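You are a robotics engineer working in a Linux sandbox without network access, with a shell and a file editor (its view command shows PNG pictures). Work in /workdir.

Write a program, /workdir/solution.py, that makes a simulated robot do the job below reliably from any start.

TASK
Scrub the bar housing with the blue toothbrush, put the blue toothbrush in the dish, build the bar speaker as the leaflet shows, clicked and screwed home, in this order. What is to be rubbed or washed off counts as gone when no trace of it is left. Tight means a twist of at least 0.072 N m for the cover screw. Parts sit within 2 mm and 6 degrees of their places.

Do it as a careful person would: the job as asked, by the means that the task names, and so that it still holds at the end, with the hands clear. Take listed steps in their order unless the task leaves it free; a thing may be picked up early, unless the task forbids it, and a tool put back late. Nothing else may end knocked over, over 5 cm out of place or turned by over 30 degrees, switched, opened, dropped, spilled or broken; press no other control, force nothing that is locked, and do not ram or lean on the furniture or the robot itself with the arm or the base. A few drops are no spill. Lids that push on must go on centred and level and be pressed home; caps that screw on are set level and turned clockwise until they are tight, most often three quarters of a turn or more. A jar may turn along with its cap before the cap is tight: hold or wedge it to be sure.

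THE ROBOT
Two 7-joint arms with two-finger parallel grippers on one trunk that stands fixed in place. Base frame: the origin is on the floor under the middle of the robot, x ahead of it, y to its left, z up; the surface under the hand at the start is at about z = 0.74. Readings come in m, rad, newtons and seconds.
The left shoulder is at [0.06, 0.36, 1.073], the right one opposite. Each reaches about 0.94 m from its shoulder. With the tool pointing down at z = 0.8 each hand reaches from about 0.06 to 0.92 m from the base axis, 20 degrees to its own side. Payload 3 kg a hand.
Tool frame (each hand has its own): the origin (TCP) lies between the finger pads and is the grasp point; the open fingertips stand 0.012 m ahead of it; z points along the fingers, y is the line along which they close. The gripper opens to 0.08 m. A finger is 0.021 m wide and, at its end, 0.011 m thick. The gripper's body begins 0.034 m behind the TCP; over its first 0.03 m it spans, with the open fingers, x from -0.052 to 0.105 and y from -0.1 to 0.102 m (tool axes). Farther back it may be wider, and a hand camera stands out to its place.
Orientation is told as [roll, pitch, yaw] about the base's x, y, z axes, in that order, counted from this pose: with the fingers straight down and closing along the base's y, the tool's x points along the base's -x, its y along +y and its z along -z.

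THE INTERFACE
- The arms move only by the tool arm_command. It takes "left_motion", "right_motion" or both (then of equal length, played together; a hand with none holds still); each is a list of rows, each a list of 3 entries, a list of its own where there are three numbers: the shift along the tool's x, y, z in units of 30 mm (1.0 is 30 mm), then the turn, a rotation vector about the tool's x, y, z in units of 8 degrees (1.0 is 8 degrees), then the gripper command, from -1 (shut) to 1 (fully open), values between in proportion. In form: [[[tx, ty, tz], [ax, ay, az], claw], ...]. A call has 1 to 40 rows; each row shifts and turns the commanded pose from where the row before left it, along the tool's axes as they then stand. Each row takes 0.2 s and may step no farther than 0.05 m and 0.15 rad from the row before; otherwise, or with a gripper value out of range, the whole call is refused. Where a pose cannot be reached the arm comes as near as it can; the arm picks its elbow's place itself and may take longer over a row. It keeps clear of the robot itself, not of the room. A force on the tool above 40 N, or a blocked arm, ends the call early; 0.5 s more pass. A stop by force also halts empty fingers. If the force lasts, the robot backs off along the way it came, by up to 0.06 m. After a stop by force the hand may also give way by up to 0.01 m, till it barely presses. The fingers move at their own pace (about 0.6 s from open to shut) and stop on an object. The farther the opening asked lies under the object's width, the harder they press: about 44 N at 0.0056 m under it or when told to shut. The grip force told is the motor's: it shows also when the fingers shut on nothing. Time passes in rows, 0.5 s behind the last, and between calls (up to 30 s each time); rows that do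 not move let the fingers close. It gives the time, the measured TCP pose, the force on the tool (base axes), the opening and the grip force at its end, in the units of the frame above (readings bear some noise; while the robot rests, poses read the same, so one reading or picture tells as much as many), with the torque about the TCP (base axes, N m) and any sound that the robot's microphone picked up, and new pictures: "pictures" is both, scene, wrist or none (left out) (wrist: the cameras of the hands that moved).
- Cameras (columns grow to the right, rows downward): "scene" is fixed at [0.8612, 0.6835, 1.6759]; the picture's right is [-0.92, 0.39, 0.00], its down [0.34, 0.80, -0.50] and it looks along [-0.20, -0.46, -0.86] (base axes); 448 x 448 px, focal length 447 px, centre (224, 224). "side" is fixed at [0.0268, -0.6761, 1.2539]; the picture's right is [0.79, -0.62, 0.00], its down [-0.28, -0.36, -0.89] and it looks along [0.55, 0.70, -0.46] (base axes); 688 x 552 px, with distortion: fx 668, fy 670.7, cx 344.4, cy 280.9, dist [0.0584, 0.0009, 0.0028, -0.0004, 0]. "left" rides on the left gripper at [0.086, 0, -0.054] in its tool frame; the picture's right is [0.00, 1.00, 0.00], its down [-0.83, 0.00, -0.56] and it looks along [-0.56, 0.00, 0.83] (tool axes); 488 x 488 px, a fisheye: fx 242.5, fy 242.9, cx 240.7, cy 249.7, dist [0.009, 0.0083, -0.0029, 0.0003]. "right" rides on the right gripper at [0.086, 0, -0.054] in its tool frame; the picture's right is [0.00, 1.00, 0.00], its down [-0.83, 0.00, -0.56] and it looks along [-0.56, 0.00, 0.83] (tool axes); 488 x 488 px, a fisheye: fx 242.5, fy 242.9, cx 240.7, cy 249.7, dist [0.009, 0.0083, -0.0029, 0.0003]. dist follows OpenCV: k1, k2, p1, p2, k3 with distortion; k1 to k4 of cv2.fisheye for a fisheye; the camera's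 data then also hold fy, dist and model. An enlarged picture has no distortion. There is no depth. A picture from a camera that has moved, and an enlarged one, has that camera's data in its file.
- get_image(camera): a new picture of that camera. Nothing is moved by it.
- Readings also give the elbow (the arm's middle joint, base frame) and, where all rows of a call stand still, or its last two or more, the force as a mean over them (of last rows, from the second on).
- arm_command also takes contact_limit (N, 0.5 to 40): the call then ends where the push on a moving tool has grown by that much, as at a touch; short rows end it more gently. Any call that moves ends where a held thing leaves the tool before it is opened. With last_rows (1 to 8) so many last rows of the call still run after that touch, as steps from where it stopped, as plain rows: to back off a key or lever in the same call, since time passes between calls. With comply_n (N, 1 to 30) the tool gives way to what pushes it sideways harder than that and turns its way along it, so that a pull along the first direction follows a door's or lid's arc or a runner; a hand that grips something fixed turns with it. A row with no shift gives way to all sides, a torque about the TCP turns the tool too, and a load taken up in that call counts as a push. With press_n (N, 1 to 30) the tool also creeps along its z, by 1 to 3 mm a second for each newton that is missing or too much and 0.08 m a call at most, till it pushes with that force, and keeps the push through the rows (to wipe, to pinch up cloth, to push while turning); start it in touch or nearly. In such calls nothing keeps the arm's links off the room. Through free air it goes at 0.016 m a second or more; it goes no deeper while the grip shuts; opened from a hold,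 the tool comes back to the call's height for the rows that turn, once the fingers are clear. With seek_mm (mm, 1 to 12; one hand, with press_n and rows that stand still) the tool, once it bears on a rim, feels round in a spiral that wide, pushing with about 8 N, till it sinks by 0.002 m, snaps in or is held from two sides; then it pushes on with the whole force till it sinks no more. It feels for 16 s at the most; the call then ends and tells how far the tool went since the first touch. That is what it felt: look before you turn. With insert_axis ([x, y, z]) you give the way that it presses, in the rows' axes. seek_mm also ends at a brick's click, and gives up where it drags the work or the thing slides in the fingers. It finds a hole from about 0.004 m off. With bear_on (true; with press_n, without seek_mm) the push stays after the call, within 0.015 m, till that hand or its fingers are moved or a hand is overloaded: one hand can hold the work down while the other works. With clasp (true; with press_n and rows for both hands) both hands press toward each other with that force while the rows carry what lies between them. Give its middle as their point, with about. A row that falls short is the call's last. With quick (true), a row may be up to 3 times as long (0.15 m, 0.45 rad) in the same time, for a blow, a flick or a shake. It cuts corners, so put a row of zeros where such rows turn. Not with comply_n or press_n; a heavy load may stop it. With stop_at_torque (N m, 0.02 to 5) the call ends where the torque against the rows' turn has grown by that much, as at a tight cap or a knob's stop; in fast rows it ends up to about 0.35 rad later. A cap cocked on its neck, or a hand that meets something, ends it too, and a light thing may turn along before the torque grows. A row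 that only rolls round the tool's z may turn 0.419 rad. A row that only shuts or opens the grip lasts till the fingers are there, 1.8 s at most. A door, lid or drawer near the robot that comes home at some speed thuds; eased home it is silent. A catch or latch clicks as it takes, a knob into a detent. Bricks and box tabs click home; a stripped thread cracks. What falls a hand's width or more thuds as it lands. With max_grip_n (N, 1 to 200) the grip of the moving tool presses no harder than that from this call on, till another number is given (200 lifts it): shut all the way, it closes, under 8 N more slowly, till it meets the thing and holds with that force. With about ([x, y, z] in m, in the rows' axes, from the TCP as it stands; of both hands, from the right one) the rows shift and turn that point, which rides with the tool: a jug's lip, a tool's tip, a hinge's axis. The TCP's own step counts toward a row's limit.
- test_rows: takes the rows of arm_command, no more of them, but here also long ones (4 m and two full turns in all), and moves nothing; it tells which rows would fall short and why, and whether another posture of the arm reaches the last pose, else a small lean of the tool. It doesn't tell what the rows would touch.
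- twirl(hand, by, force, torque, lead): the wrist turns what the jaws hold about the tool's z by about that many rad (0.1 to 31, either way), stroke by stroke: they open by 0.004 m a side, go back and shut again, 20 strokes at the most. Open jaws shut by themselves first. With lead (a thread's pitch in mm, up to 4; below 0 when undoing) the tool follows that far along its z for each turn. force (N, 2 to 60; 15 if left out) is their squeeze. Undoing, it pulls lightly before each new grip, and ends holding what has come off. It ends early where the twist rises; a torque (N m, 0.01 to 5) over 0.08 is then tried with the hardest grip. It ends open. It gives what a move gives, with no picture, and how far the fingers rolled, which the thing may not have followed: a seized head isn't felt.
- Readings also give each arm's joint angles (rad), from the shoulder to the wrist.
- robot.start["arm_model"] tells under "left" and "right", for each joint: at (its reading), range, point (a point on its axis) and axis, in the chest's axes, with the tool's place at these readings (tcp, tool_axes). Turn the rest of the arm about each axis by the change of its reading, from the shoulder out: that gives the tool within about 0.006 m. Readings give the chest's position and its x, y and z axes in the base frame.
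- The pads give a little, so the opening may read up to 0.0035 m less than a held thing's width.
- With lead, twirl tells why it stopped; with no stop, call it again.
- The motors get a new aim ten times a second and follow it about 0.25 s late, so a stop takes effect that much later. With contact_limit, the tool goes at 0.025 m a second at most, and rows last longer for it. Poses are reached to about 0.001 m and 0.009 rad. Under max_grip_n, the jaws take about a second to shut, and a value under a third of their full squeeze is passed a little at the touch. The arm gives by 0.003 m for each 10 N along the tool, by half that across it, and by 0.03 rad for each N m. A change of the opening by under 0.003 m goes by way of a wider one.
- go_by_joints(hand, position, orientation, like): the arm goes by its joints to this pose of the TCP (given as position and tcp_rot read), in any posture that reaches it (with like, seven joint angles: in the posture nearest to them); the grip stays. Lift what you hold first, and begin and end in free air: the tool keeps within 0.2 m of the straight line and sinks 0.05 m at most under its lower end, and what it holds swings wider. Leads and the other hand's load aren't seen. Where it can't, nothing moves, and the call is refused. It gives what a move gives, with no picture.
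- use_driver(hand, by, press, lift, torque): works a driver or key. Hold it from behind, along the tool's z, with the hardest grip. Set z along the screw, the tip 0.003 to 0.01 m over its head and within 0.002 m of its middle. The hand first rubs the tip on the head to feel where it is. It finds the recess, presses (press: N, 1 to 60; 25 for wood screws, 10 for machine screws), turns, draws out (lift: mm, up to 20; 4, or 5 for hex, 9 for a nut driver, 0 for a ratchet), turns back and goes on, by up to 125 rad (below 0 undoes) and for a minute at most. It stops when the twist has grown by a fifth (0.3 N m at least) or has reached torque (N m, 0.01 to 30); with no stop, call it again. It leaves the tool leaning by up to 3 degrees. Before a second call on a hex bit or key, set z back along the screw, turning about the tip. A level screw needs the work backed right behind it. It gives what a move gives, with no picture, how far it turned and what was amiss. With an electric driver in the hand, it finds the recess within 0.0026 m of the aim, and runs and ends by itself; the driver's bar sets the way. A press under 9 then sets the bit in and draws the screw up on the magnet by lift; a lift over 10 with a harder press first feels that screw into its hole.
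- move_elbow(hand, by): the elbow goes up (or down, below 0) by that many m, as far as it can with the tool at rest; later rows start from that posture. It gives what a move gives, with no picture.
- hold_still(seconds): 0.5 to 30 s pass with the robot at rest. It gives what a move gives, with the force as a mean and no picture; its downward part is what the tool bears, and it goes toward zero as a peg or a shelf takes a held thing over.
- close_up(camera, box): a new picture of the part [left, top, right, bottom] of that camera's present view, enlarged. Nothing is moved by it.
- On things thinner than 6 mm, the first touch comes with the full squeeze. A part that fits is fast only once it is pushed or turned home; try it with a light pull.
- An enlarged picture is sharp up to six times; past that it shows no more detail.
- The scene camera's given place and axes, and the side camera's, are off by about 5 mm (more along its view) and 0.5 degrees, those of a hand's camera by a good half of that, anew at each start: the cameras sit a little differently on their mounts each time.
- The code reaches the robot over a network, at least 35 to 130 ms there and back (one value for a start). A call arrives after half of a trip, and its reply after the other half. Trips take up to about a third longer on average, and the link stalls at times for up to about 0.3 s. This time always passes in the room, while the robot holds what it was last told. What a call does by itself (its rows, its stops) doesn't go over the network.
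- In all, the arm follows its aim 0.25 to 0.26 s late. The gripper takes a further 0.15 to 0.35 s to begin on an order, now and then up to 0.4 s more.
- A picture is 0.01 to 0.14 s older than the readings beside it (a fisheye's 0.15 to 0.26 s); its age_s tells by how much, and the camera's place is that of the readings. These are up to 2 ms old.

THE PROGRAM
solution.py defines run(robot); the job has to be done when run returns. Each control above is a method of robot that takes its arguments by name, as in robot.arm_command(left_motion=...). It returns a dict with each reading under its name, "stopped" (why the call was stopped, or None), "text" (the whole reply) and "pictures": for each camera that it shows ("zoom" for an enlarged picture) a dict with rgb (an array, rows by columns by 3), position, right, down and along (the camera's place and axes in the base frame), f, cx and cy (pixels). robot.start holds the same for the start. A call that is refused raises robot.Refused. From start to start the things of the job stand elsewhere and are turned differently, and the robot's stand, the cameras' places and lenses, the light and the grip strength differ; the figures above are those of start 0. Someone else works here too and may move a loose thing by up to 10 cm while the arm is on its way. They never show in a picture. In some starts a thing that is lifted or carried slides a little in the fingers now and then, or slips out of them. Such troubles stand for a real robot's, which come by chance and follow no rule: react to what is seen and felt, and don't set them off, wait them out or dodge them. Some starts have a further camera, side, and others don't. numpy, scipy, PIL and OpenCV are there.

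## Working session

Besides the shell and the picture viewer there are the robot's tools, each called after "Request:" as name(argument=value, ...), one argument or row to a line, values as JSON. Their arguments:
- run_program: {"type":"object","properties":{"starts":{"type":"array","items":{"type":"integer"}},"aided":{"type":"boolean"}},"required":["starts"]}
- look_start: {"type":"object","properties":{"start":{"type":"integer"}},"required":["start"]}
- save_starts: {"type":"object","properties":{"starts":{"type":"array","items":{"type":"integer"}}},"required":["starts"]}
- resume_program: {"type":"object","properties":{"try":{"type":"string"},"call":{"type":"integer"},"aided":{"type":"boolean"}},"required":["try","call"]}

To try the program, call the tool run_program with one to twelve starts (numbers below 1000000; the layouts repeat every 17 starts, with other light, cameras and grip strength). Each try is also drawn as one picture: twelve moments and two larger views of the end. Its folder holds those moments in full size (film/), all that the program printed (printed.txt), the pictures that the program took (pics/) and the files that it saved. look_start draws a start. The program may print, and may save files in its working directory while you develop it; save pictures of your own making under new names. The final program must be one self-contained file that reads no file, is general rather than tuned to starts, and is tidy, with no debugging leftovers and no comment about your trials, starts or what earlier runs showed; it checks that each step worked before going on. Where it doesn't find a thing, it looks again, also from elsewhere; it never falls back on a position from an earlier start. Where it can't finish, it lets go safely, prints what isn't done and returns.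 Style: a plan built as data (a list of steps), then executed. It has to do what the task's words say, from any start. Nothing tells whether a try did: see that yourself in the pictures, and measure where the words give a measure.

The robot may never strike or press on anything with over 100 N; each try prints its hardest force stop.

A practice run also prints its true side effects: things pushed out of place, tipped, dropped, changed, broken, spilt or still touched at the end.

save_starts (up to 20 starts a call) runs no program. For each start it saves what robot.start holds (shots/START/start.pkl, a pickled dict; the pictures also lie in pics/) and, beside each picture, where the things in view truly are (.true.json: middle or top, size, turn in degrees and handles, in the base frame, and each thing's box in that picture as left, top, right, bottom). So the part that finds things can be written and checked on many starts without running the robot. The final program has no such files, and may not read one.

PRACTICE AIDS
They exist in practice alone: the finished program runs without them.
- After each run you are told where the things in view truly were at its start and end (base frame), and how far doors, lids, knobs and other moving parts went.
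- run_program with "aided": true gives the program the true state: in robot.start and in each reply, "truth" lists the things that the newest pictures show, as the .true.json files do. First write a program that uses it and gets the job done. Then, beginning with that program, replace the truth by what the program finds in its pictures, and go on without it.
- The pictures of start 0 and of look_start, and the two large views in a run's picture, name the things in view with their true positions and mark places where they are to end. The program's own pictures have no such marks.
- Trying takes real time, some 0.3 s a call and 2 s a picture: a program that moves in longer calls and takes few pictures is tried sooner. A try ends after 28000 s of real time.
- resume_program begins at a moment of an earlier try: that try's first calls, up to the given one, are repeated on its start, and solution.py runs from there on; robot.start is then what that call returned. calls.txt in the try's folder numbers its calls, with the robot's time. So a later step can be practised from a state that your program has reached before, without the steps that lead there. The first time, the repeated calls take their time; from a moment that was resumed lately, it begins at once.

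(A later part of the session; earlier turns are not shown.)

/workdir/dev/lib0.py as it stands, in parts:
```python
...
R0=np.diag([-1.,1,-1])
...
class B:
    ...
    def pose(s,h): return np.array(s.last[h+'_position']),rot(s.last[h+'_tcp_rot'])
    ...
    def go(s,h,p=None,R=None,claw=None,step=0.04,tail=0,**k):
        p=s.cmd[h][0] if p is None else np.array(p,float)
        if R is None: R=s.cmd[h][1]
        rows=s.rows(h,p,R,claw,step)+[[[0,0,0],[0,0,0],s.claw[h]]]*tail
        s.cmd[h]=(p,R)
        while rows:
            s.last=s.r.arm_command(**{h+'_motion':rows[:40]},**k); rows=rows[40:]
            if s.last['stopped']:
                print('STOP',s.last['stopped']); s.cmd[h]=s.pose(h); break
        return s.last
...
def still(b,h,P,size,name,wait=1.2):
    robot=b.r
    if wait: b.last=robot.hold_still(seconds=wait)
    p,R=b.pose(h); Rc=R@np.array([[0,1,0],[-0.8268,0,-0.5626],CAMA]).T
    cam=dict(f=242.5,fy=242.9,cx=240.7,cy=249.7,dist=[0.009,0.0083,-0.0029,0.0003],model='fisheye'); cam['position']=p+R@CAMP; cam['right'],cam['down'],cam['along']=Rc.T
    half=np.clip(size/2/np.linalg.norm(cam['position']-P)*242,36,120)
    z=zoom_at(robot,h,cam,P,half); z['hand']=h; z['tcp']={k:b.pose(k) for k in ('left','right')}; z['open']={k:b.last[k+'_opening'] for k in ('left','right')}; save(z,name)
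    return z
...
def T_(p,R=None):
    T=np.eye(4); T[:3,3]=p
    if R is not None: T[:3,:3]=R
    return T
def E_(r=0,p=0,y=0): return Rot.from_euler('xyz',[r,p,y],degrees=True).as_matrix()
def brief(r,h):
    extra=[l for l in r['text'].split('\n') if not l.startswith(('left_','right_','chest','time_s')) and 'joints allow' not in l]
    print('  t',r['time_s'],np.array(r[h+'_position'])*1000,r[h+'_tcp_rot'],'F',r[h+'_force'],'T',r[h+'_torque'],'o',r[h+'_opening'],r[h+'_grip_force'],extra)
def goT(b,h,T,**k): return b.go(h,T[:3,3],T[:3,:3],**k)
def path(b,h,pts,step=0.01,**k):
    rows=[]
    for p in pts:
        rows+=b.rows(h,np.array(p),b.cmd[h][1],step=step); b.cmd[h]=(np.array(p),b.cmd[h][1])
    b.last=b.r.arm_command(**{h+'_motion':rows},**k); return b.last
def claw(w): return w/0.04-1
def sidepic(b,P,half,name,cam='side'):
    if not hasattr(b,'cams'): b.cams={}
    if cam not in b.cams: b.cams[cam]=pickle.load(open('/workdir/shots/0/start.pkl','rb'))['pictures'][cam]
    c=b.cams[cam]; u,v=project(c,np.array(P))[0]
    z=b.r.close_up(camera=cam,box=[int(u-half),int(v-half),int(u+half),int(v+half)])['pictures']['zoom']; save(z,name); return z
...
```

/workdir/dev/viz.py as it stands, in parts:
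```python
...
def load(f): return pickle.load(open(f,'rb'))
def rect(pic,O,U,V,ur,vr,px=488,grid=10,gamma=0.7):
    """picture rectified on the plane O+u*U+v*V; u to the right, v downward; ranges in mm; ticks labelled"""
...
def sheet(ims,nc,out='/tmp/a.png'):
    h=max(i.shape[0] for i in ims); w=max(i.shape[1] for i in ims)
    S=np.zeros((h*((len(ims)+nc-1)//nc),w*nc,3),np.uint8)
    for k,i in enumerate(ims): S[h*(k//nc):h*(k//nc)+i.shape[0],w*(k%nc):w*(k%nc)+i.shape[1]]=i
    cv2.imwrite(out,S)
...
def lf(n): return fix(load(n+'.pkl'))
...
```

```bash
cd /workdir; cat > solution.py <<'E'
import sys, os
sys.path.insert(0,'/workdir/dev')
from lib0 import *
def run(robot):
    b=B(robot); L,Rt='left','right'
    Tb=T_([0.76,0.229,0.7615],E_(y=-90))
    G=T_([-0.022,0,0.0025],E_(p=-20)@R0)
    P=Tb@G
    b.go(L,P[:3,3]+[0,0,0.1],P[:3,:3],claw=claw(0.03))
    goT(b,L,P); b.go(L,claw=-1); brief(b.last,L)
    b.go(L,P[:3,3]+[0,0,0.1])
    tip=np.array([0.093,0,-0.0125,1])
    def scrubpose(x,y,z,th=35):
        T=T_([0,0,0],E_(p=th)); T[:3,3]=np.array([0.515+x,0.07+y,0.7525+z])-(T@tip)[:3]; return T@G
    def look(n):
        goT(b,L,scrubpose(0,-0.055,0.06)); goT(b,L,scrubpose(0.1,0.0,0.07)); still(b,L,[0.515,0.015,0.7525],0.1,n); goT(b,L,scrubpose(0,-0.055,0.06))
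    look('s0')
    for k,(d,f) in enumerate((([0,0.012,0],3),([0.015,0,0],4))):
        goT(b,L,scrubpose(0.005,-0.055,0.008))
        S=scrubpose(0.005,-0.055,-0.005)
        goT(b,L,S,step=0.002,contact_limit=2)
        ax=list(S[:3,:3].T@[0,0,-1])
        c=b.cmd[L][0]
        for j in range(2):
            path(b,L,[c+d,c-d]*8+[c],step=0.016,press_n=f,insert_axis=ax); brief(b.last,L)
        b.cmd[L]=b.pose(L)
        sidepic(b,[0.5,0.015,0.79],60,f'v{k}')
        look(f's{k+1}')
E
cat > /tmp/v.py <<'E'
import sys; sys.path.insert(0,'/workdir/dev')
from viz import *
O=np.array([0.515,0.07,0.7525])
ims=[rect(lf(n[:-4]),O,Y,X,(-90,-20),(-35,35),gamma=0.8,px=350) for n in sorted(glob.glob('s?.pkl'))]
ims+=[cv2.resize(load(n)['rgb'][...,::-1],(436,350))[:,43:393] for n in sorted(glob.glob('v?.pkl'))]
sheet(ims,4)
E
```

```text
(no output)
```

Request:
resume_program(
  try="014_start0",
  call=1,
)

```text
start 0: the program ran to its end; ended at 57 s after 29 calls; force stops 1, the hardest at 47 N; side effects: bar brush is still touched; picture: runs/018_start0/film.png
truly, at the start (base frame, m): blue toothbrush middle [0.76, 0.229, 0.758], turned -90.0 degrees; bar housing middle [0.515, 0.07, 0.764], turned -90.0 degrees; bar dish top [0.775, -0.015, 0.744], turned -90.0 degrees; bar cover middle [0.659, 0.106, 0.754], turned -90.0 degrees; driver gasket middle [0.484, 0.463, 0.752], turned -92.0 degrees; bar driver middle [0.666, 0.408, 0.753], turned 30.0 degrees; bass tube middle [0.628, 0.512, 0.755], turned -124.0 degrees; driver gasket middle [0.48, 0.369, 0.752], turned -90.0 degrees; bar driver middle [0.724, 0.572, 0.753], turned 50.0 degrees; bass tube middle [0.783, 0.385, 0.755], turned 30.0 degrees; bar battery middle [0.553, -0.242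, 0.749], turned -18.0 degrees; main board middle [0.446, -0.249, 0.754], turned 166.0 degrees; driver clamp middle [0.423, 0.151, 0.751], turned -94.0 degrees; rubber foot middle [0.526, -0.362, 0.747], turned -3.0 degrees; driver clamp middle [0.887, 0.376, 0.751], turned -130.0 degrees; rubber foot middle [0.481, -0.375, 0.747], turned -113.0 degrees
truly, at the end (base frame, m): blue toothbrush middle [0.452, 0.018, 0.883], turned 0.0 degrees; bar housing middle [0.517, 0.07, 0.764], turned -90.0 degrees; bar dish top [0.775, -0.015, 0.744], turned -90.0 degrees; bar cover middle [0.659, 0.106, 0.754], turned -90.0 degrees; driver gasket middle [0.484, 0.463, 0.752], turned -92.0 degrees; bar driver middle [0.666, 0.408, 0.753], turned 30.0 degrees; bass tube middle [0.628, 0.512, 0.755], turned -124.0 degrees; driver gasket middle [0.48, 0.369, 0.752], turned -90.0 degrees; bar driver middle [0.724, 0.572, 0.753], turned 50.0 degrees; bass tube middle [0.783, 0.385, 0.755], turned 30.0 degrees; bar battery middle [0.553, -0.242, 0.749], turned -18.0 degrees; main board middle [0.446, -0.249, 0.754], turned 166.0 degrees; driver clamp middle [0.423, 0.151, 0.751], turned -94.0 degrees; rubber foot middle [0.526, -0.362, 0.747], turned -3.0 degrees; driver clamp middle [0.887, 0.376, 0.751], turned -130.0 degrees; rubber foot middle [0.481, -0.375, 0.747], turned -113.0 degrees
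  t 8.4 [759.7 252.7 764.3] [0.002, -0.347, -1.571] F [1.1, 0.9, 1.1] T [0.02, 0.02, -0.05] o 0.0121 43.3 []
STOP stopped in row 5 (left hand): the force on the tool changed by as much as was asked; the commanded pose now lies on the row's line, as far along as the tool got
  t 26.9 [434.6  15.4 820.5] [0.002, 0.262, 0.0] F [0.0, 0.2, -0.1] T [0.03, -0.04, -0.05] o 0.0121 44.0 []
  t 33.9 [434.2  15.  805.8] [0.002, 0.26, 0.0] F [0.3, -1.5, 0.5] T [0.02, -0.06, -0.07] o 0.0122 44.0 []
  t 49.4 [434.4  15.4 790.1] [0.002, 0.26, 0.002] F [-0.5, -0.6, 1.9] T [0.0, -0.11, 0.0] o 0.0122 44.1 []
  t 51.4 [428.   15.3 786.4] [0.014, 0.274, 0.0] F [-4.0, -0.3, 0.0] T [0.04, 0.0, -0.01] o 0.0122 44.1 ['stops so far: 1, the hardest at 47 N', 'stopped in row 6 (left hand): the force on the tool passed its limit at 47 N (the readings are from after the stop); the commanded pose is now the measured one']
```

```bash
cd /workdir/runs/018_start0; python3 /tmp/v.py
```

```text
(no output)
```

View /tmp/a.png

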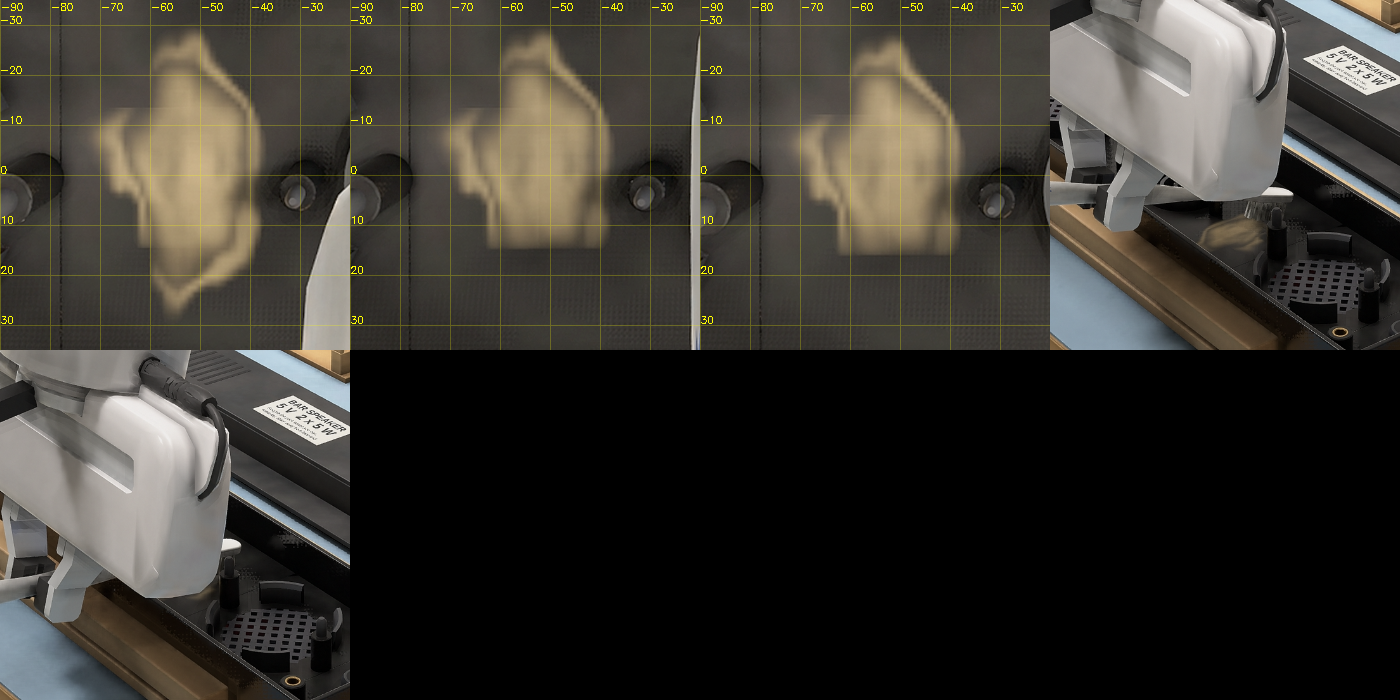

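```bash
cd /workdir; cat > solution.py <<'E'
import sys, os
sys.path.insert(0,'/workdir/dev')
from lib0 import *
def run(robot):
    b=B(robot); L,Rt='left','right'
    G=T_([-0.022,0,0.0025],E_(p=-20)@R0)
    b.go(Rt,[0.66,-0.2,1.05])
    tip=np.array([0.093,0,-0.0125,1])
    def scrubpose(x,y,z,th=35):
        T=T_([0,0,0],E_(p=th)); T[:3,3]=np.array([0.515+x,0.07+y,0.7525+z])-(T@tip)[:3]; return T@G
    goT(b,L,scrubpose(0.005,-0.055,0.06))
    goT(b,L,scrubpose(0.005,-0.055,0.008))
    still(b,Rt,[0.515,0.015,0.7525],0.1,'s0')
    S=scrubpose(0.005,-0.055,-0.005)
    goT(b,L,S,step=0.002,contact_limit=2); brief(b.last,L)
    ax=list(S[:3,:3].T@[0,0,-1])
    for k in range(7):
        c=b.cmd[L][0]; d=np.array([0.007,0,0])
        path(b,L,[c+d,c-d]*6+[c,c,c],step=0.007,press_n=(2,2,2,3,3,4,4)[k],insert_axis=ax); brief(b.last,L)
        still(b,Rt,[0.515,0.015,0.7525],0.1,f's{k+1}'); print(b.last['left_force'],b.last['left_torque'])
E
cat runs/018_start0/calls.txt | head -5
```

```text
1 2.6 s arm_command
2 6.0 s arm_command
3 7.2 s arm_command
4 8.4 s arm_command
5 9.7 s arm_command
```

Request:
resume_program(
  try="018_start0",
  call=5,
)

```text
start 0: the program ran to its end; ended at 92 s after 27 calls; force stops 0; side effects: bar brush is still touched; picture: runs/019_start0/film.png
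truly, at the start (base frame, m): blue toothbrush middle [0.76, 0.229, 0.758], turned -90.0 degrees; bar housing middle [0.515, 0.07, 0.764], turned -90.0 degrees; bar dish top [0.775, -0.015, 0.744], turned -90.0 degrees; bar cover middle [0.659, 0.106, 0.754], turned -90.0 degrees; driver gasket middle [0.484, 0.463, 0.752], turned -92.0 degrees; bar driver middle [0.666, 0.408, 0.753], turned 30.0 degrees; bass tube middle [0.628, 0.512, 0.755], turned -124.0 degrees; driver gasket middle [0.48, 0.369, 0.752], turned -90.0 degrees; bar driver middle [0.724, 0.572, 0.753], turned 50.0 degrees; bass tube middle [0.783, 0.385, 0.755], turned 30.0 degrees; bar battery middle [0.553, -0.242, 0.749], turned -18.0 degrees; main board middle [0.446, -0.249, 0.754], turned 166.0 degrees; driver clamp middle [0.423, 0.151, 0.751], turned -94.0 degrees; rubber foot middle [0.526, -0.362, 0.747], turned -3.0 degrees; driver clamp middle [0.887, 0.376, 0.751], turned -130.0 degrees; rubber foot middle [0.481, -0.375, 0.747], turned -113.0 degrees
truly, at the end (base frame, m): blue toothbrush middle [0.453, 0.016, 0.8], turned 0.0 degrees; bar housing middle [0.515, 0.07, 0.764], turned -90.0 degrees; bar dish top [0.775, -0.015, 0.744], turned -90.0 degrees; bar cover middle [0.659, 0.106, 0.754], turned -90.0 degrees; driver gasket middle [0.484, 0.463, 0.752], turned -92.0 degrees; bar driver middle [0.666, 0.408, 0.753], turned 30.0 degrees; bass tube middle [0.628, 0.512, 0.755], turned -124.0 degrees; driver gasket middle [0.48, 0.369, 0.752], turned -90.0 degrees; bar driver middle [0.724, 0.572, 0.753], turned 50.0 degrees; bass tube middle [0.783, 0.385, 0.755], turned 30.0 degrees; bar battery middle [0.553, -0.242, 0.749], turned -18.0 degrees; main board middle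 [0.446, -0.249, 0.754], turned 166.0 degrees; driver clamp middle [0.423, 0.151, 0.751], turned -94.0 degrees; rubber foot middle [0.526, -0.362, 0.747], turned -3.0 degrees; driver clamp middle [0.887, 0.376, 0.751], turned -130.0 degrees; rubber foot middle [0.481, -0.375, 0.747], turned -113.0 degrees
STOP stopped in row 4 (left hand): the force on the tool changed by as much as was asked; the commanded pose now lies on the row's line, as far along as the tool got
  t 20.3 [433.8  16.5 834.1] [-0.002, 0.265, -0.002] F [-0.6, 0.6, 0.7] T [-0.01, 0.01, 0.01] o 0.0118 44.4 ["stopped in row 4 (left hand): the force on the tool changed by as much as was asked; the commanded pose now lies on the row's line, as far along as the tool got"]
  t 28.7 [433.7  16.1 832.7] [-0.002, 0.261, -0.002] F [-1.0, -1.2, 2.7] T [0.03, -0.17, 0.02] o 0.0118 44.3 []
[-0.3, 0.2, 0.5] [0.02, -0.1, 0.02]
  t 39.0 [433.7  17.  831.6] [-0.002, 0.263, -0.002] F [-0.2, 0.0, 1.0] T [-0.02, -0.1, 0.0] o 0.0118 44.4 []
[-0.6, 1.0, 0.5] [0.0, -0.06, 0.01]
  t 49.2 [434.6  16.5 830. ] [-0.002, 0.261, -0.002] F [-1.5, 0.8, 1.9] T [0.01, -0.17, 0.0] o 0.0118 44.0 []
[-0.8, 0.5, 2.2] [0.03, -0.22, 0.0]
  t 59.5 [434.   16.  827.2] [0.002, 0.263, -0.004] F [-1.0, 0.4, 2.8] T [-0.02, -0.16, 0.03] o 0.0118 44.0 []
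[-0.8, -1.1, 2.1] [-0.03, -0.18, -0.01]
  t 69.7 [434.3  16.9 824.6] [0.0, 0.263, -0.004] F [-1.1, -0.3, 2.3] T [0.0, -0.19, -0.04] o 0.0118 44.2 []
[0.1, -1.1, 2.6] [-0.02, -0.24, -0.03]
  t 80.0 [434.4  16.2 820. ] [0.002, 0.262, -0.004] F [-1.8, 0.0, 3.9] T [0.04, -0.3, -0.01] o 0.0118 43.9 []
[-0.6, 0.4, 3.3] [0.0, -0.26, -0.05]
  t 90.3 [434.5  16.3 814.9] [0.002, 0.262, -0.002] F [-0.5, 0.6, 3.2] T [0.02, -0.26, 0.01] o 0.0118 44.2 []
[-0.1, 0.2, 2.7] [0.02, -0.29, 0.02]
```

```bash
cd /workdir/runs/019_start0; python3 /tmp/v.py; cat calls.txt | head -8
```

```text
1 2.6 s arm_command
2 6.0 s arm_command
3 7.2 s arm_command
4 8.3 s arm_command
5 9.7 s arm_command
6 12.6 s arm_command
7 15.9 s arm_command
8 16.9 s arm_command
```

View /tmp/a.png

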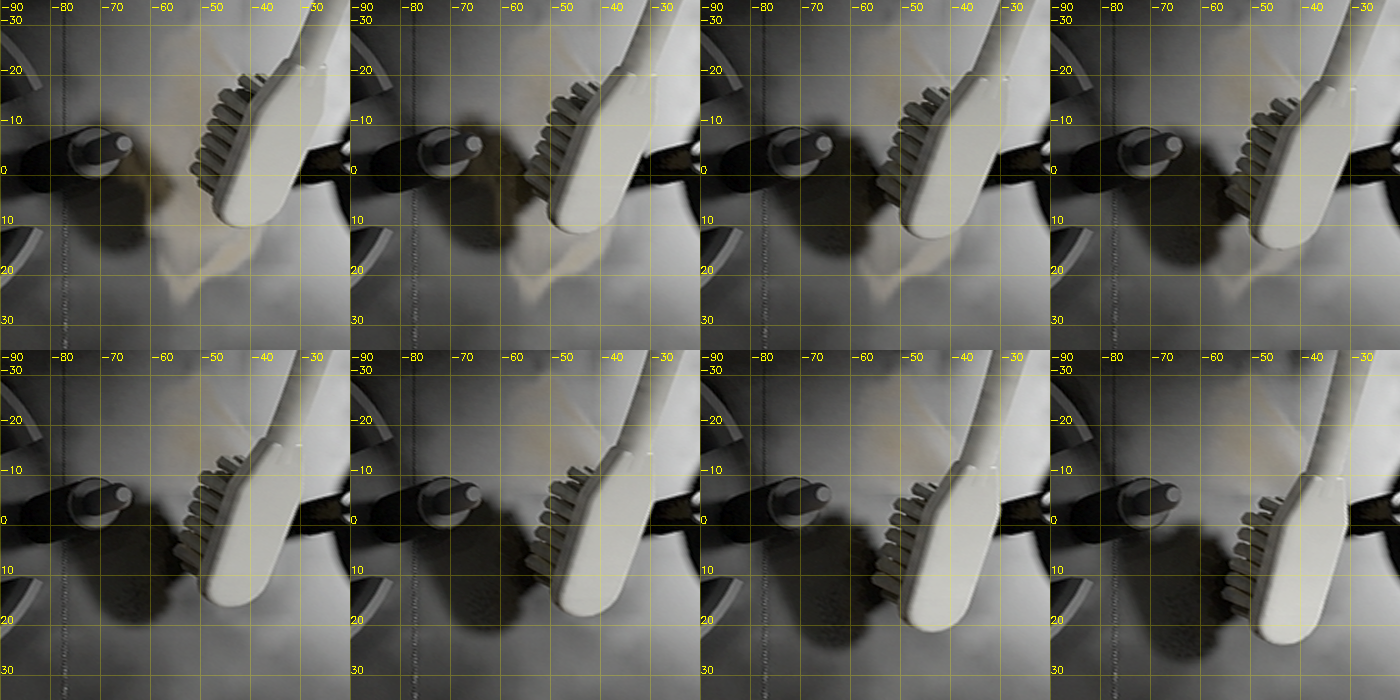

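```bash
cd /workdir
cd runs/011_start0; python3 - <<'E'
import sys; sys.path.insert(0,'/workdir/dev')
from viz import *
ims=[(255*(load(n+'.pkl')['rgb'][...,::-1]/255.)**0.6).astype(np.uint8) for n in ('ht1','ht2','ho0','ho1','bat_s','cl_s')]
sheet(ims,3)
E
```

```text
(no output)
```

View /tmp/a.png

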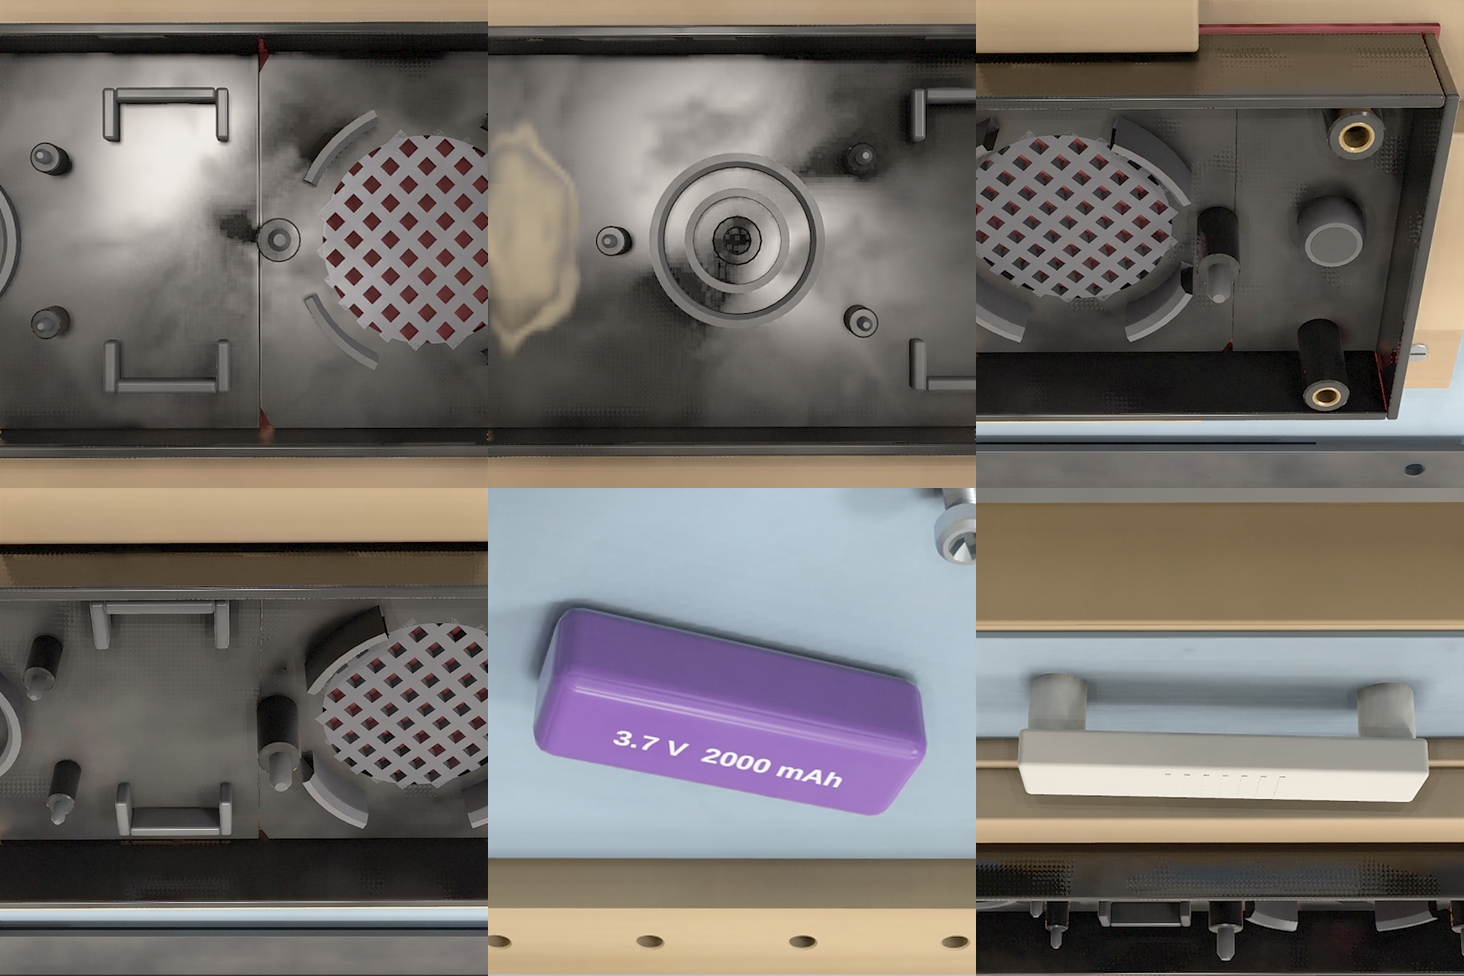

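```bash
cd /workdir; cat >> dev/lib0.py <<'E'
def settle(b,h,T,n=3,tol=0.3,verbose=False):
    for i in range(n):
        p,R=b.pose(h); e=T[:3,3]-p; w=Rot.from_matrix(T[:3,:3]@R.T).as_rotvec()
        if verbose: print('   e',np.round(e*1000,1),np.round(w*1000))
        if np.abs(e).max()<tol/1000 and np.abs(w).max()<0.004: break
        b.go(h,b.cmd[h][0]+e,Rot.from_rotvec(w).as_matrix()@b.cmd[h][1],tail=2)
    p,R=b.pose(h)
    if verbose: print('   E',np.round((T[:3,3]-p)*1000,1),np.round(Rot.from_matrix(T[:3,:3]@R.T).as_rotvec()*1000))
def up(T,d): return T_([0,0,d])@T
def short(r,h,tag=''):
    extra=[l[:110] for l in r['text'].split('\n') if not l.startswith(('left_','right_','chest','time_s','stops so far')) and 'joints allow' not in l and 'changed by as much' not in l]
    print(' ',tag,np.array(r[h+'_position'])*1000,'F',r[h+'_force'],'o',r[h+'_opening'],r[h+'_grip_force'],'TOUCH' if r['stopped'] and 'as much' in r['stopped'] else '',*extra)
def travel(b,h,T,z=0.9,**k):
    c=b.cmd[h][0]
    if c[2]<z: b.go(h,[c[0],c[1],z])
    b.go(h,[T[0,3],T[1,3],max(z,T[2,3])],T[:3,:3],**k)
    if T[2,3]<z: goT(b,h,T)
def pick(b,h,P,w,z=0.9,**k):
    travel(b,h,up(P,0.03),z,claw=claw(w)); goT(b,h,P,step=0.015); settle(b,h,P,verbose=True); b.go(h,claw=-1,**k); short(b.last,h,'grip')
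def down(b,h,d,**k):
    b.go(h,b.cmd[h][0]-[0,0,d],**k); return b.last
def press(b,h,f,n=8,**k):
    ax=list(b.cmd[h][1].T@[0,0,-1.])
    b.last=b.r.arm_command(**{h+'_motion':[[[0,0,0],[0,0,0],b.claw[h]]]*n},press_n=f,insert_axis=ax,**k); b.cmd[h]=b.pose(h); short(b.last,h,'press%g'%f)
H0=np.array([0.515,0.07,0.74])
def HT(x,y,z,yaw=0): return T_(H0+np.array([x,y,z])/1000,E_(y=yaw))
def GG(x,y,z,yaw=0,tilt=0): return T_(np.array([x,y,z])/1000,E_(y=yaw)@E_(p=tilt)@R0)
E
cat > solution.py <<'E'
import sys, os
sys.path.insert(0,'/workdir/dev')
from lib0 import *
def run(robot):
    b=B(robot); L,Rt='left','right'
    b.go(L,[0.5,0.35,1.0])
    # battery: x along its length
    G=GG(-16,0,21)
    pick(b,Rt,T_([0.554,-0.242,0.74],E_(y=72.2))@G,0.04)
    P=HT(0,56,12.5)@G
    travel(b,Rt,up(P,0.012)); settle(b,Rt,up(P,0.012),verbose=True)
    still(b,Rt,H0+[0,0.056,0.02],0.1,'s0')
    short(down(b,Rt,0.015,step=0.002,contact_limit=3),Rt,'target z %.1f'%(P[2,3]*1000))
    press(b,Rt,5); press(b,Rt,15)
    b.go(Rt,claw=claw(0.026)); short(b.last,Rt,'open')
    down(b,Rt,-0.08); still(b,Rt,H0+[0,0.056,0.02],0.1,'s1')
    b.go(Rt,[0.45,-0.25,1.0])
    for k,(p,y) in enumerate((([0.4802,0.3692,0.7496],118),([0.484,0.463,0.7496],-118))):
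        G=GG(0,0,11,yaw=-90)
        pick(b,L,T_(p)@G,0.075)
        P=HT(0,y,12.5)@G
        travel(b,L,up(P,0.035)); settle(b,L,up(P,0.035),verbose=True)
        short(down(b,L,0.037,step=0.003,contact_limit=3),L,'target z %.1f'%(P[2,3]*1000))
        still(b,L,H0+[0,y/1000,0.02],0.1,f's{2+2*k}')
        b.go(L,claw=claw(0.0615)); short(b.last,L,'open')
        down(b,L,-0.08); still(b,L,H0+[0,y/1000,0.02],0.1,f's{3+2*k}')
E
cat > /workdir/dev/sh.py <<'E'
import sys; sys.path.insert(0,'/workdir/dev')
from viz import *
px=int(sys.argv[2]) if len(sys.argv)>2 else 400
fs=sorted(glob.glob(sys.argv[1]))
ims=[cv2.resize((255*(load(n)['rgb'][...,::-1]/255.)**0.7).astype(np.uint8),(px,px),interpolation=cv2.INTER_AREA) for n in fs]
for i,f in zip(ims,fs): cv2.putText(i,f[-22:-4],(2,12),0,0.45,(0,255,255))
sheet(ims,min(len(ims),1600//px if len(ims)!=6 else 3))
E
```

```text
(no output)
```

Request:
run_program(
  starts=[0],
)

```text
start 0: the program ran to its end; ended at 92 s after 65 calls; force stops 0; side effects: none; picture: runs/020_start0/film.png
truly, at the start (base frame, m): blue toothbrush middle [0.76, 0.229, 0.758], turned -90.0 degrees; bar housing middle [0.515, 0.07, 0.764], turned -90.0 degrees; bar dish top [0.775, -0.015, 0.744], turned -90.0 degrees; bar cover middle [0.659, 0.106, 0.754], turned -90.0 degrees; driver gasket middle [0.484, 0.463, 0.752], turned -92.0 degrees; bar driver middle [0.666, 0.408, 0.753], turned 30.0 degrees; bass tube middle [0.628, 0.512, 0.755], turned -124.0 degrees; driver gasket middle [0.48, 0.369, 0.752], turned -90.0 degrees; bar driver middle [0.724, 0.572, 0.753], turned 50.0 degrees; bass tube middle [0.783, 0.385, 0.755], turned 30.0 degrees; bar battery middle [0.553, -0.242, 0.749], turned -18.0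 degrees; main board middle [0.446, -0.249, 0.754], turned 166.0 degrees; driver clamp middle [0.423, 0.151, 0.751], turned -94.0 degrees; rubber foot middle [0.526, -0.362, 0.747], turned -3.0 degrees; driver clamp middle [0.887, 0.376, 0.751], turned -130.0 degrees; rubber foot middle [0.481, -0.375, 0.747], turned -113.0 degrees
truly, at the end (base frame, m): blue toothbrush middle [0.76, 0.229, 0.758], turned -90.0 degrees; bar housing middle [0.516, 0.069, 0.764], turned -90.0 degrees; bar dish top [0.775, -0.015, 0.744], turned -90.0 degrees; bar cover middle [0.659, 0.106, 0.754], turned -90.0 degrees; driver gasket middle [0.516, -0.049, 0.755], turned -92.0 degrees; bar driver middle [0.666, 0.408, 0.753], turned 30.0 degrees; bass tube middle [0.628, 0.512, 0.755], turned -124.0 degrees; driver gasket middle [0.515, 0.188, 0.755], turned -89.0 degrees; bar driver middle [0.724, 0.572, 0.753], turned 50.0 degrees; bass tube middle [0.783, 0.385, 0.755], turned 30.0 degrees; bar battery middle [0.516, 0.126, 0.762], turned -90.0 degrees; main board middle [0.446, -0.249, 0.754], turned 166.0 degrees; driver clamp middle [0.423, 0.151, 0.751], turned -94.0 degrees; rubber foot middle [0.526, -0.362, 0.747], turned -3.0 degrees; driver clamp middle [0.887, 0.376, 0.751], turned -130.0 degrees; rubber foot middle [0.481, -0.375, 0.747], turned -113.0 degrees
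   e [ 0.9 -1.7 -2.9] [-1. -2.  1.]
   e [-0.4  0.5  1. ] [-1. -2.  1.]
   e [0.1 1.3 0.9] [-1. -2.  1.]
   E [-0.4  0.3 -0.2] [ 2.  6. -5.]
  grip [ 549.5 -257.5  761.2] F [0.4, 0.7, 0.3] o 0.0207 44.0 
   e [-0.7 -0.7 -2.3] [-2. -0. -2.]
   e [0.3 0.8 0.4] [-2.  0.  0.]
   e [ 0.1 -0.3  0.7] [-2. -0. -2.]
   E [ 0.4  0.4 -0.2] [ 7. -4.  9.]
STOP stopped in row 8 (right hand): the force on the tool changed by as much as was asked; the commanded pose now lies on the row's line, as far along as the tool got
  target z 773.5 [498.7 125.8 774.1] F [0.0, -0.6, -0.4] o 0.0207 43.6 TOUCH
  press5 [499.4 126.6 774. ] F [-2.1, -2.1, 6.4] o 0.0207 44.1 
  press15 [499.6 126.9 773.9] F [-4.1, -3.1, 15.7] o 0.0207 44.1 
  open [499.5 126.9 774.1] F [-0.2, 0.5, -0.9] o 0.0258 0.0 
   e [ 0.6 -3.   0. ] [ 0. -5. -2.]
   e [ 0.3 -0.3  0.1] [ 4.  4. -2.]
   e [ 0.4 -0.2  0.2] [-4.  7. -2.]
   E [0.6 0.7 0.2] [ 2. -5.  7.]
  grip [479.7 368.5 760.4] F [0.1, 0.0, -0.7] o 0.0568 44.1 
   e [ 0.1 -3.8 -0.4] [-0.  2. -4.]
   e [1.5 0.  1.3] [0. 0. 3.]
   e [-0.4  0.7 -1. ] [0. 0. 5.]
   E [ 0.3  0.4 -0.1] [ 0.  0. -4.]
STOP stopped in row 12 (left hand): the force on the tool changed by as much as was asked; the commanded pose now lies on the row's line, as far along as the tool got
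  target z 763.5 [514.3 188.1 770.9] F [0.8, -0.1, 1.2] o 0.0568 44.1 TOUCH
  open [514.3 188.1 770.9] F [0.7, -0.3, 0.7] o 0.0619 0.2 
   e [-0.1  1.  -0.1] [ 0.  0. -5.]
   e [ 0.5 -0.2 -0.4] [0. 0. 3.]
   e [ 0.5 -0.2 -0.3] [0. 0. 3.]
   E [-0.3  0.2  0.6] [ 0.  0. -6.]
  grip [484.5 463.4 759.9] F [-0.4, -0.5, -0.4] o 0.0566 44.1 
   e [ 1.8 -0.8 -1.3] [-0. -2.  0.]
   e [-1.4  0.5  0.4] [-2. -4.  0.]
   e [-1.2  0.4  0.4] [2. 5. 0.]
   E [0.1 0.  0.2] [-2. -4. -1.]
STOP stopped in row 11 (left hand): the force on the tool changed by as much as was asked; the commanded pose now lies on the row's line, as far along as the tool got
  target z 763.5 [515.7 -48.5 771.2] F [0.2, -0.6, 0.8] o 0.0566 44.4 TOUCH
  open [515.8 -48.5 771.2] F [-0.5, 0.6, -0.1] o 0.0616 0.1
```

```bash
cd /workdir/runs/020_start0; python3 ../../dev/sh.py 's?.pkl'; head -30 printed.txt
```

```text
   e [ 0.9 -1.7 -2.9] [-1. -2.  1.]
   e [-0.4  0.5  1. ] [-1. -2.  1.]
   e [0.1 1.3 0.9] [-1. -2.  1.]
   E [-0.4  0.3 -0.2] [ 2.  6. -5.]
  grip [ 549.5 -257.5  761.2] F [0.4, 0.7, 0.3] o 0.0207 44.0 
   e [-0.7 -0.7 -2.3] [-2. -0. -2.]
   e [0.3 0.8 0.4] [-2.  0.  0.]
   e [ 0.1 -0.3  0.7] [-2. -0. -2.]
   E [ 0.4  0.4 -0.2] [ 7. -4.  9.]
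STOP stopped in row 8 (right hand): the force on the tool changed by as much as was asked; the commanded pose now lies on the row's line, as far along as the tool got
  target z 773.5 [498.7 125.8 774.1] F [0.0, -0.6, -0.4] o 0.0207 43.6 TOUCH
  press5 [499.4 126.6 774. ] F [-2.1, -2.1, 6.4] o 0.0207 44.1 
  press15 [499.6 126.9 773.9] F [-4.1, -3.1, 15.7] o 0.0207 44.1 
  open [499.5 126.9 774.1] F [-0.2, 0.5, -0.9] o 0.0258 0.0 
   e [ 0.6 -3.   0. ] [ 0. -5. -2.]
   e [ 0.3 -0.3  0.1] [ 4.  4. -2.]
   e [ 0.4 -0.2  0.2] [-4.  7. -2.]
   E [0.6 0.7 0.2] [ 2. -5.  7.]
  grip [479.7 368.5 760.4] F [0.1, 0.0, -0.7] o 0.0568 44.1 
   e [ 0.1 -3.8 -0.4] [-0.  2. -4.]
   e [1.5 0.  1.3] [0. 0. 3.]
   e [-0.4  0.7 -1. ] [0. 0. 5.]
   E [ 0.3  0.4 -0.1] [ 0.  0. -4.]
STOP stopped in row 12 (left hand): the force on the tool changed by as much as was asked; the commanded pose now lies on the row's line, as far along as the tool got
  target z 763.5 [514.3 188.1 770.9] F [0.8, -0.1, 1.2] o 0.0568 44.1 TOUCH
  open [514.3 188.1 770.9] F [0.7, -0.3, 0.7] o 0.0619 0.2 
   e [-0.1  1.  -0.1] [ 0.  0. -5.]
   e [ 0.5 -0.2 -0.4] [0. 0. 3.]
   e [ 0.5 -0.2 -0.3] [0. 0. 3.]
   E [-0.3  0.2  0.6] [ 0.  0. -6.]
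```

View /tmp/a.png

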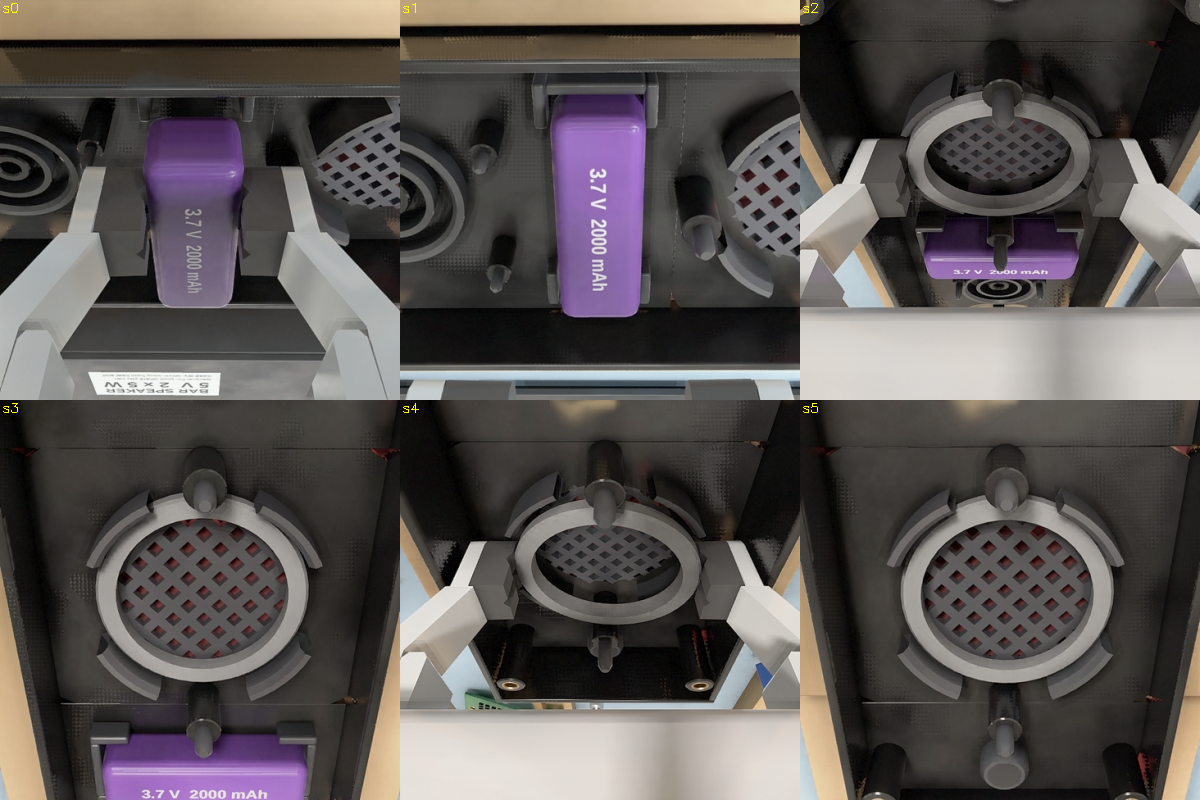

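```bash
cd /workdir/runs/011_start0; python3 - <<'E'
import sys; sys.path.insert(0,'/workdir/dev')
from viz import *
ims=[cv2.resize((255*(load(n+'.pkl')['rgb'][...,::-1]/255.)**0.8).astype(np.uint8),(400,400),interpolation=cv2.INTER_AREA) for n in ('bd_t','bd_s','drv_t','drv_s','plug_s','tube_s','foot_s','scr_s')]
sheet(ims,4)
E
```

```text
(no output)
```

View /tmp/a.png

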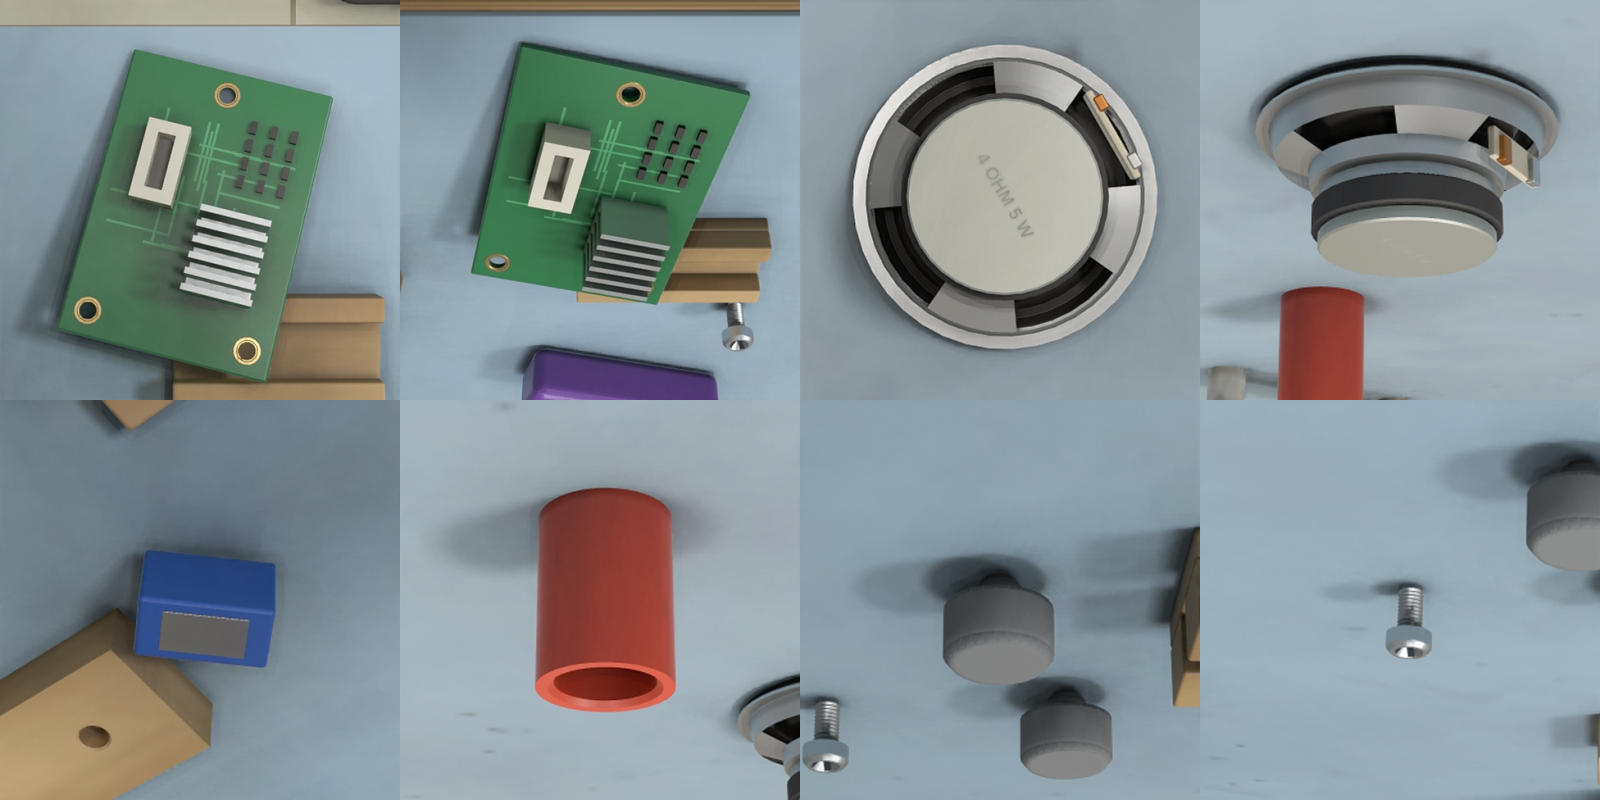

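```bash
cd /workdir; python3 - <<'E'
import pickle,numpy as np
s=pickle.load(open('shots/0/start.pkl','rb'))
for h in ('left','right'):
    m=s['arm_model'][h]
    print(h,{k:v for k,v in m.items() if k!='joints'})
    for j in m['joints']: print(j)
E
cat >> dev/lib0.py <<'E'
def seat(b,h,P,name,hover=0.012,forces=(5,12,25),w=None,seek=0,look=True):
    travel(b,h,up(P,hover)); settle(b,h,up(P,hover))
    if look: still(b,h,P[:3,3]-[0,0,0.015],0.08,name+'a')
    b.go(h,b.cmd[h][0]-[0,0,hover+0.003],step=0.002,contact_limit=3); short(b.last,h,name+' target z %.1f'%(P[2,3]*1000))
    for f in forces: press(b,h,f,**(dict(seek_mm=seek) if seek else {}))
    if w:
        b.go(h,claw=claw(w)); down(b,h,-0.06); still(b,h,P[:3,3]-[0,0,0.015],0.08,name+'b')
def tug(b,h):
    c=b.cmd[h][0]; b.go(h,c+[0,0,0.003],step=0.001,contact_limit=4); short(b.last,h,'tug'); b.go(h,c)
E
sed -i "s/print('STOP',s.last\['stopped'\]); s.cmd/('as much' in s.last['stopped']) or print('STOP',s.last['stopped']); s.cmd/; s/        if verbose: print('   e'/        if verbose>1: print('   e'/" dev/lib0.py
cat > solution.py <<'E'
import sys, os
sys.path.insert(0,'/workdir/dev')
from lib0 import *
import lib0
lib0.H0[:]=[0.5157,0.0695,0.74]
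def run(robot):
    b=B(robot); L,Rt='left','right'
    for k,(p,yaw,y) in enumerate((([0.6666,0.4084,0.74],30,118),([0.724,0.572,0.74],50,-118))):
        G=GG(0,0,26,yaw=60 if k==0 else 40)
        pick(b,L,T_(p,E_(y=yaw))@G,0.055)
        seat(b,L,HT(0,y,17.5,-90)@G,f'd{k}',hover=0.014,forces=(5,15)); tug(b,L)
        b.go(L,claw=claw(0.042)); down(b,L,-0.06); still(b,L,H0+[0,y/1000,0.03],0.1,f'd{k}b')
    travel(b,L,T_([0.5,0.35,0.95],R0))
    G=GG(-10,-9,16,yaw=180)
    pick(b,Rt,T_([0.4473,-0.2488,0.7483],E_(-2.7,9.06,165.86))@GG(-13,-9,16,yaw=180),0.026)
    G=GG(-13,-9,16,yaw=180)
    seat(b,Rt,HT(0,0,27.1,-90)@G,'e'); tug(b,Rt)
    b.go(Rt,claw=claw(0.022)); down(b,Rt,-0.06); still(b,Rt,H0+[0,0,0.03],0.1,'eb')
E
```

```text
left {'at': [0.26267, -0.16616, 0.08622, 2.25235, 0.01623, 1.05558, 0.33842], 'range': [[-2.86234, 2.86234], [-1.72788, 1.72788], [-2.86234, 2.86234], [0.10472, 3.03687], [-2.86234, 2.86234], [-0.57596, 3.12414], [-3.64774, 2.07694]], 'point': [[0.06, 0.36, 0.0], [0.06, 0.36, 0.0], [0.0095, 0.3736, 0.3116], [0.086, 0.3457, 0.3252], [0.4388, 0.2195, 0.2076], [0.4388, 0.2195, 0.2076], [0.5217, 0.1902, 0.1005]], 'axis': [[0.0, 0.0, -1.0], [0.2597, 0.9657, 0.0], [0.1597, -0.043, -0.9862], [0.3408, 0.94, 0.0142], [-0.8201, 0.2899, 0.4933], [0.3333, 0.9428, 0.0002], [0.0005, -0.0004, 1.0]], 'slides': [False, False, False, False, False, False, False], 'tcp': [0.5217, 0.1903, 0.0005], 'tool_axes': [[-1.0, 0.0014, 0.0005], [0.0014, 1.0, 0.0004], [-0.0005, 0.0004, -1.0]]}Traceback (most recent call last):
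  File "<stdin>", line 6, in <module>
KeyError: 'joints'
```

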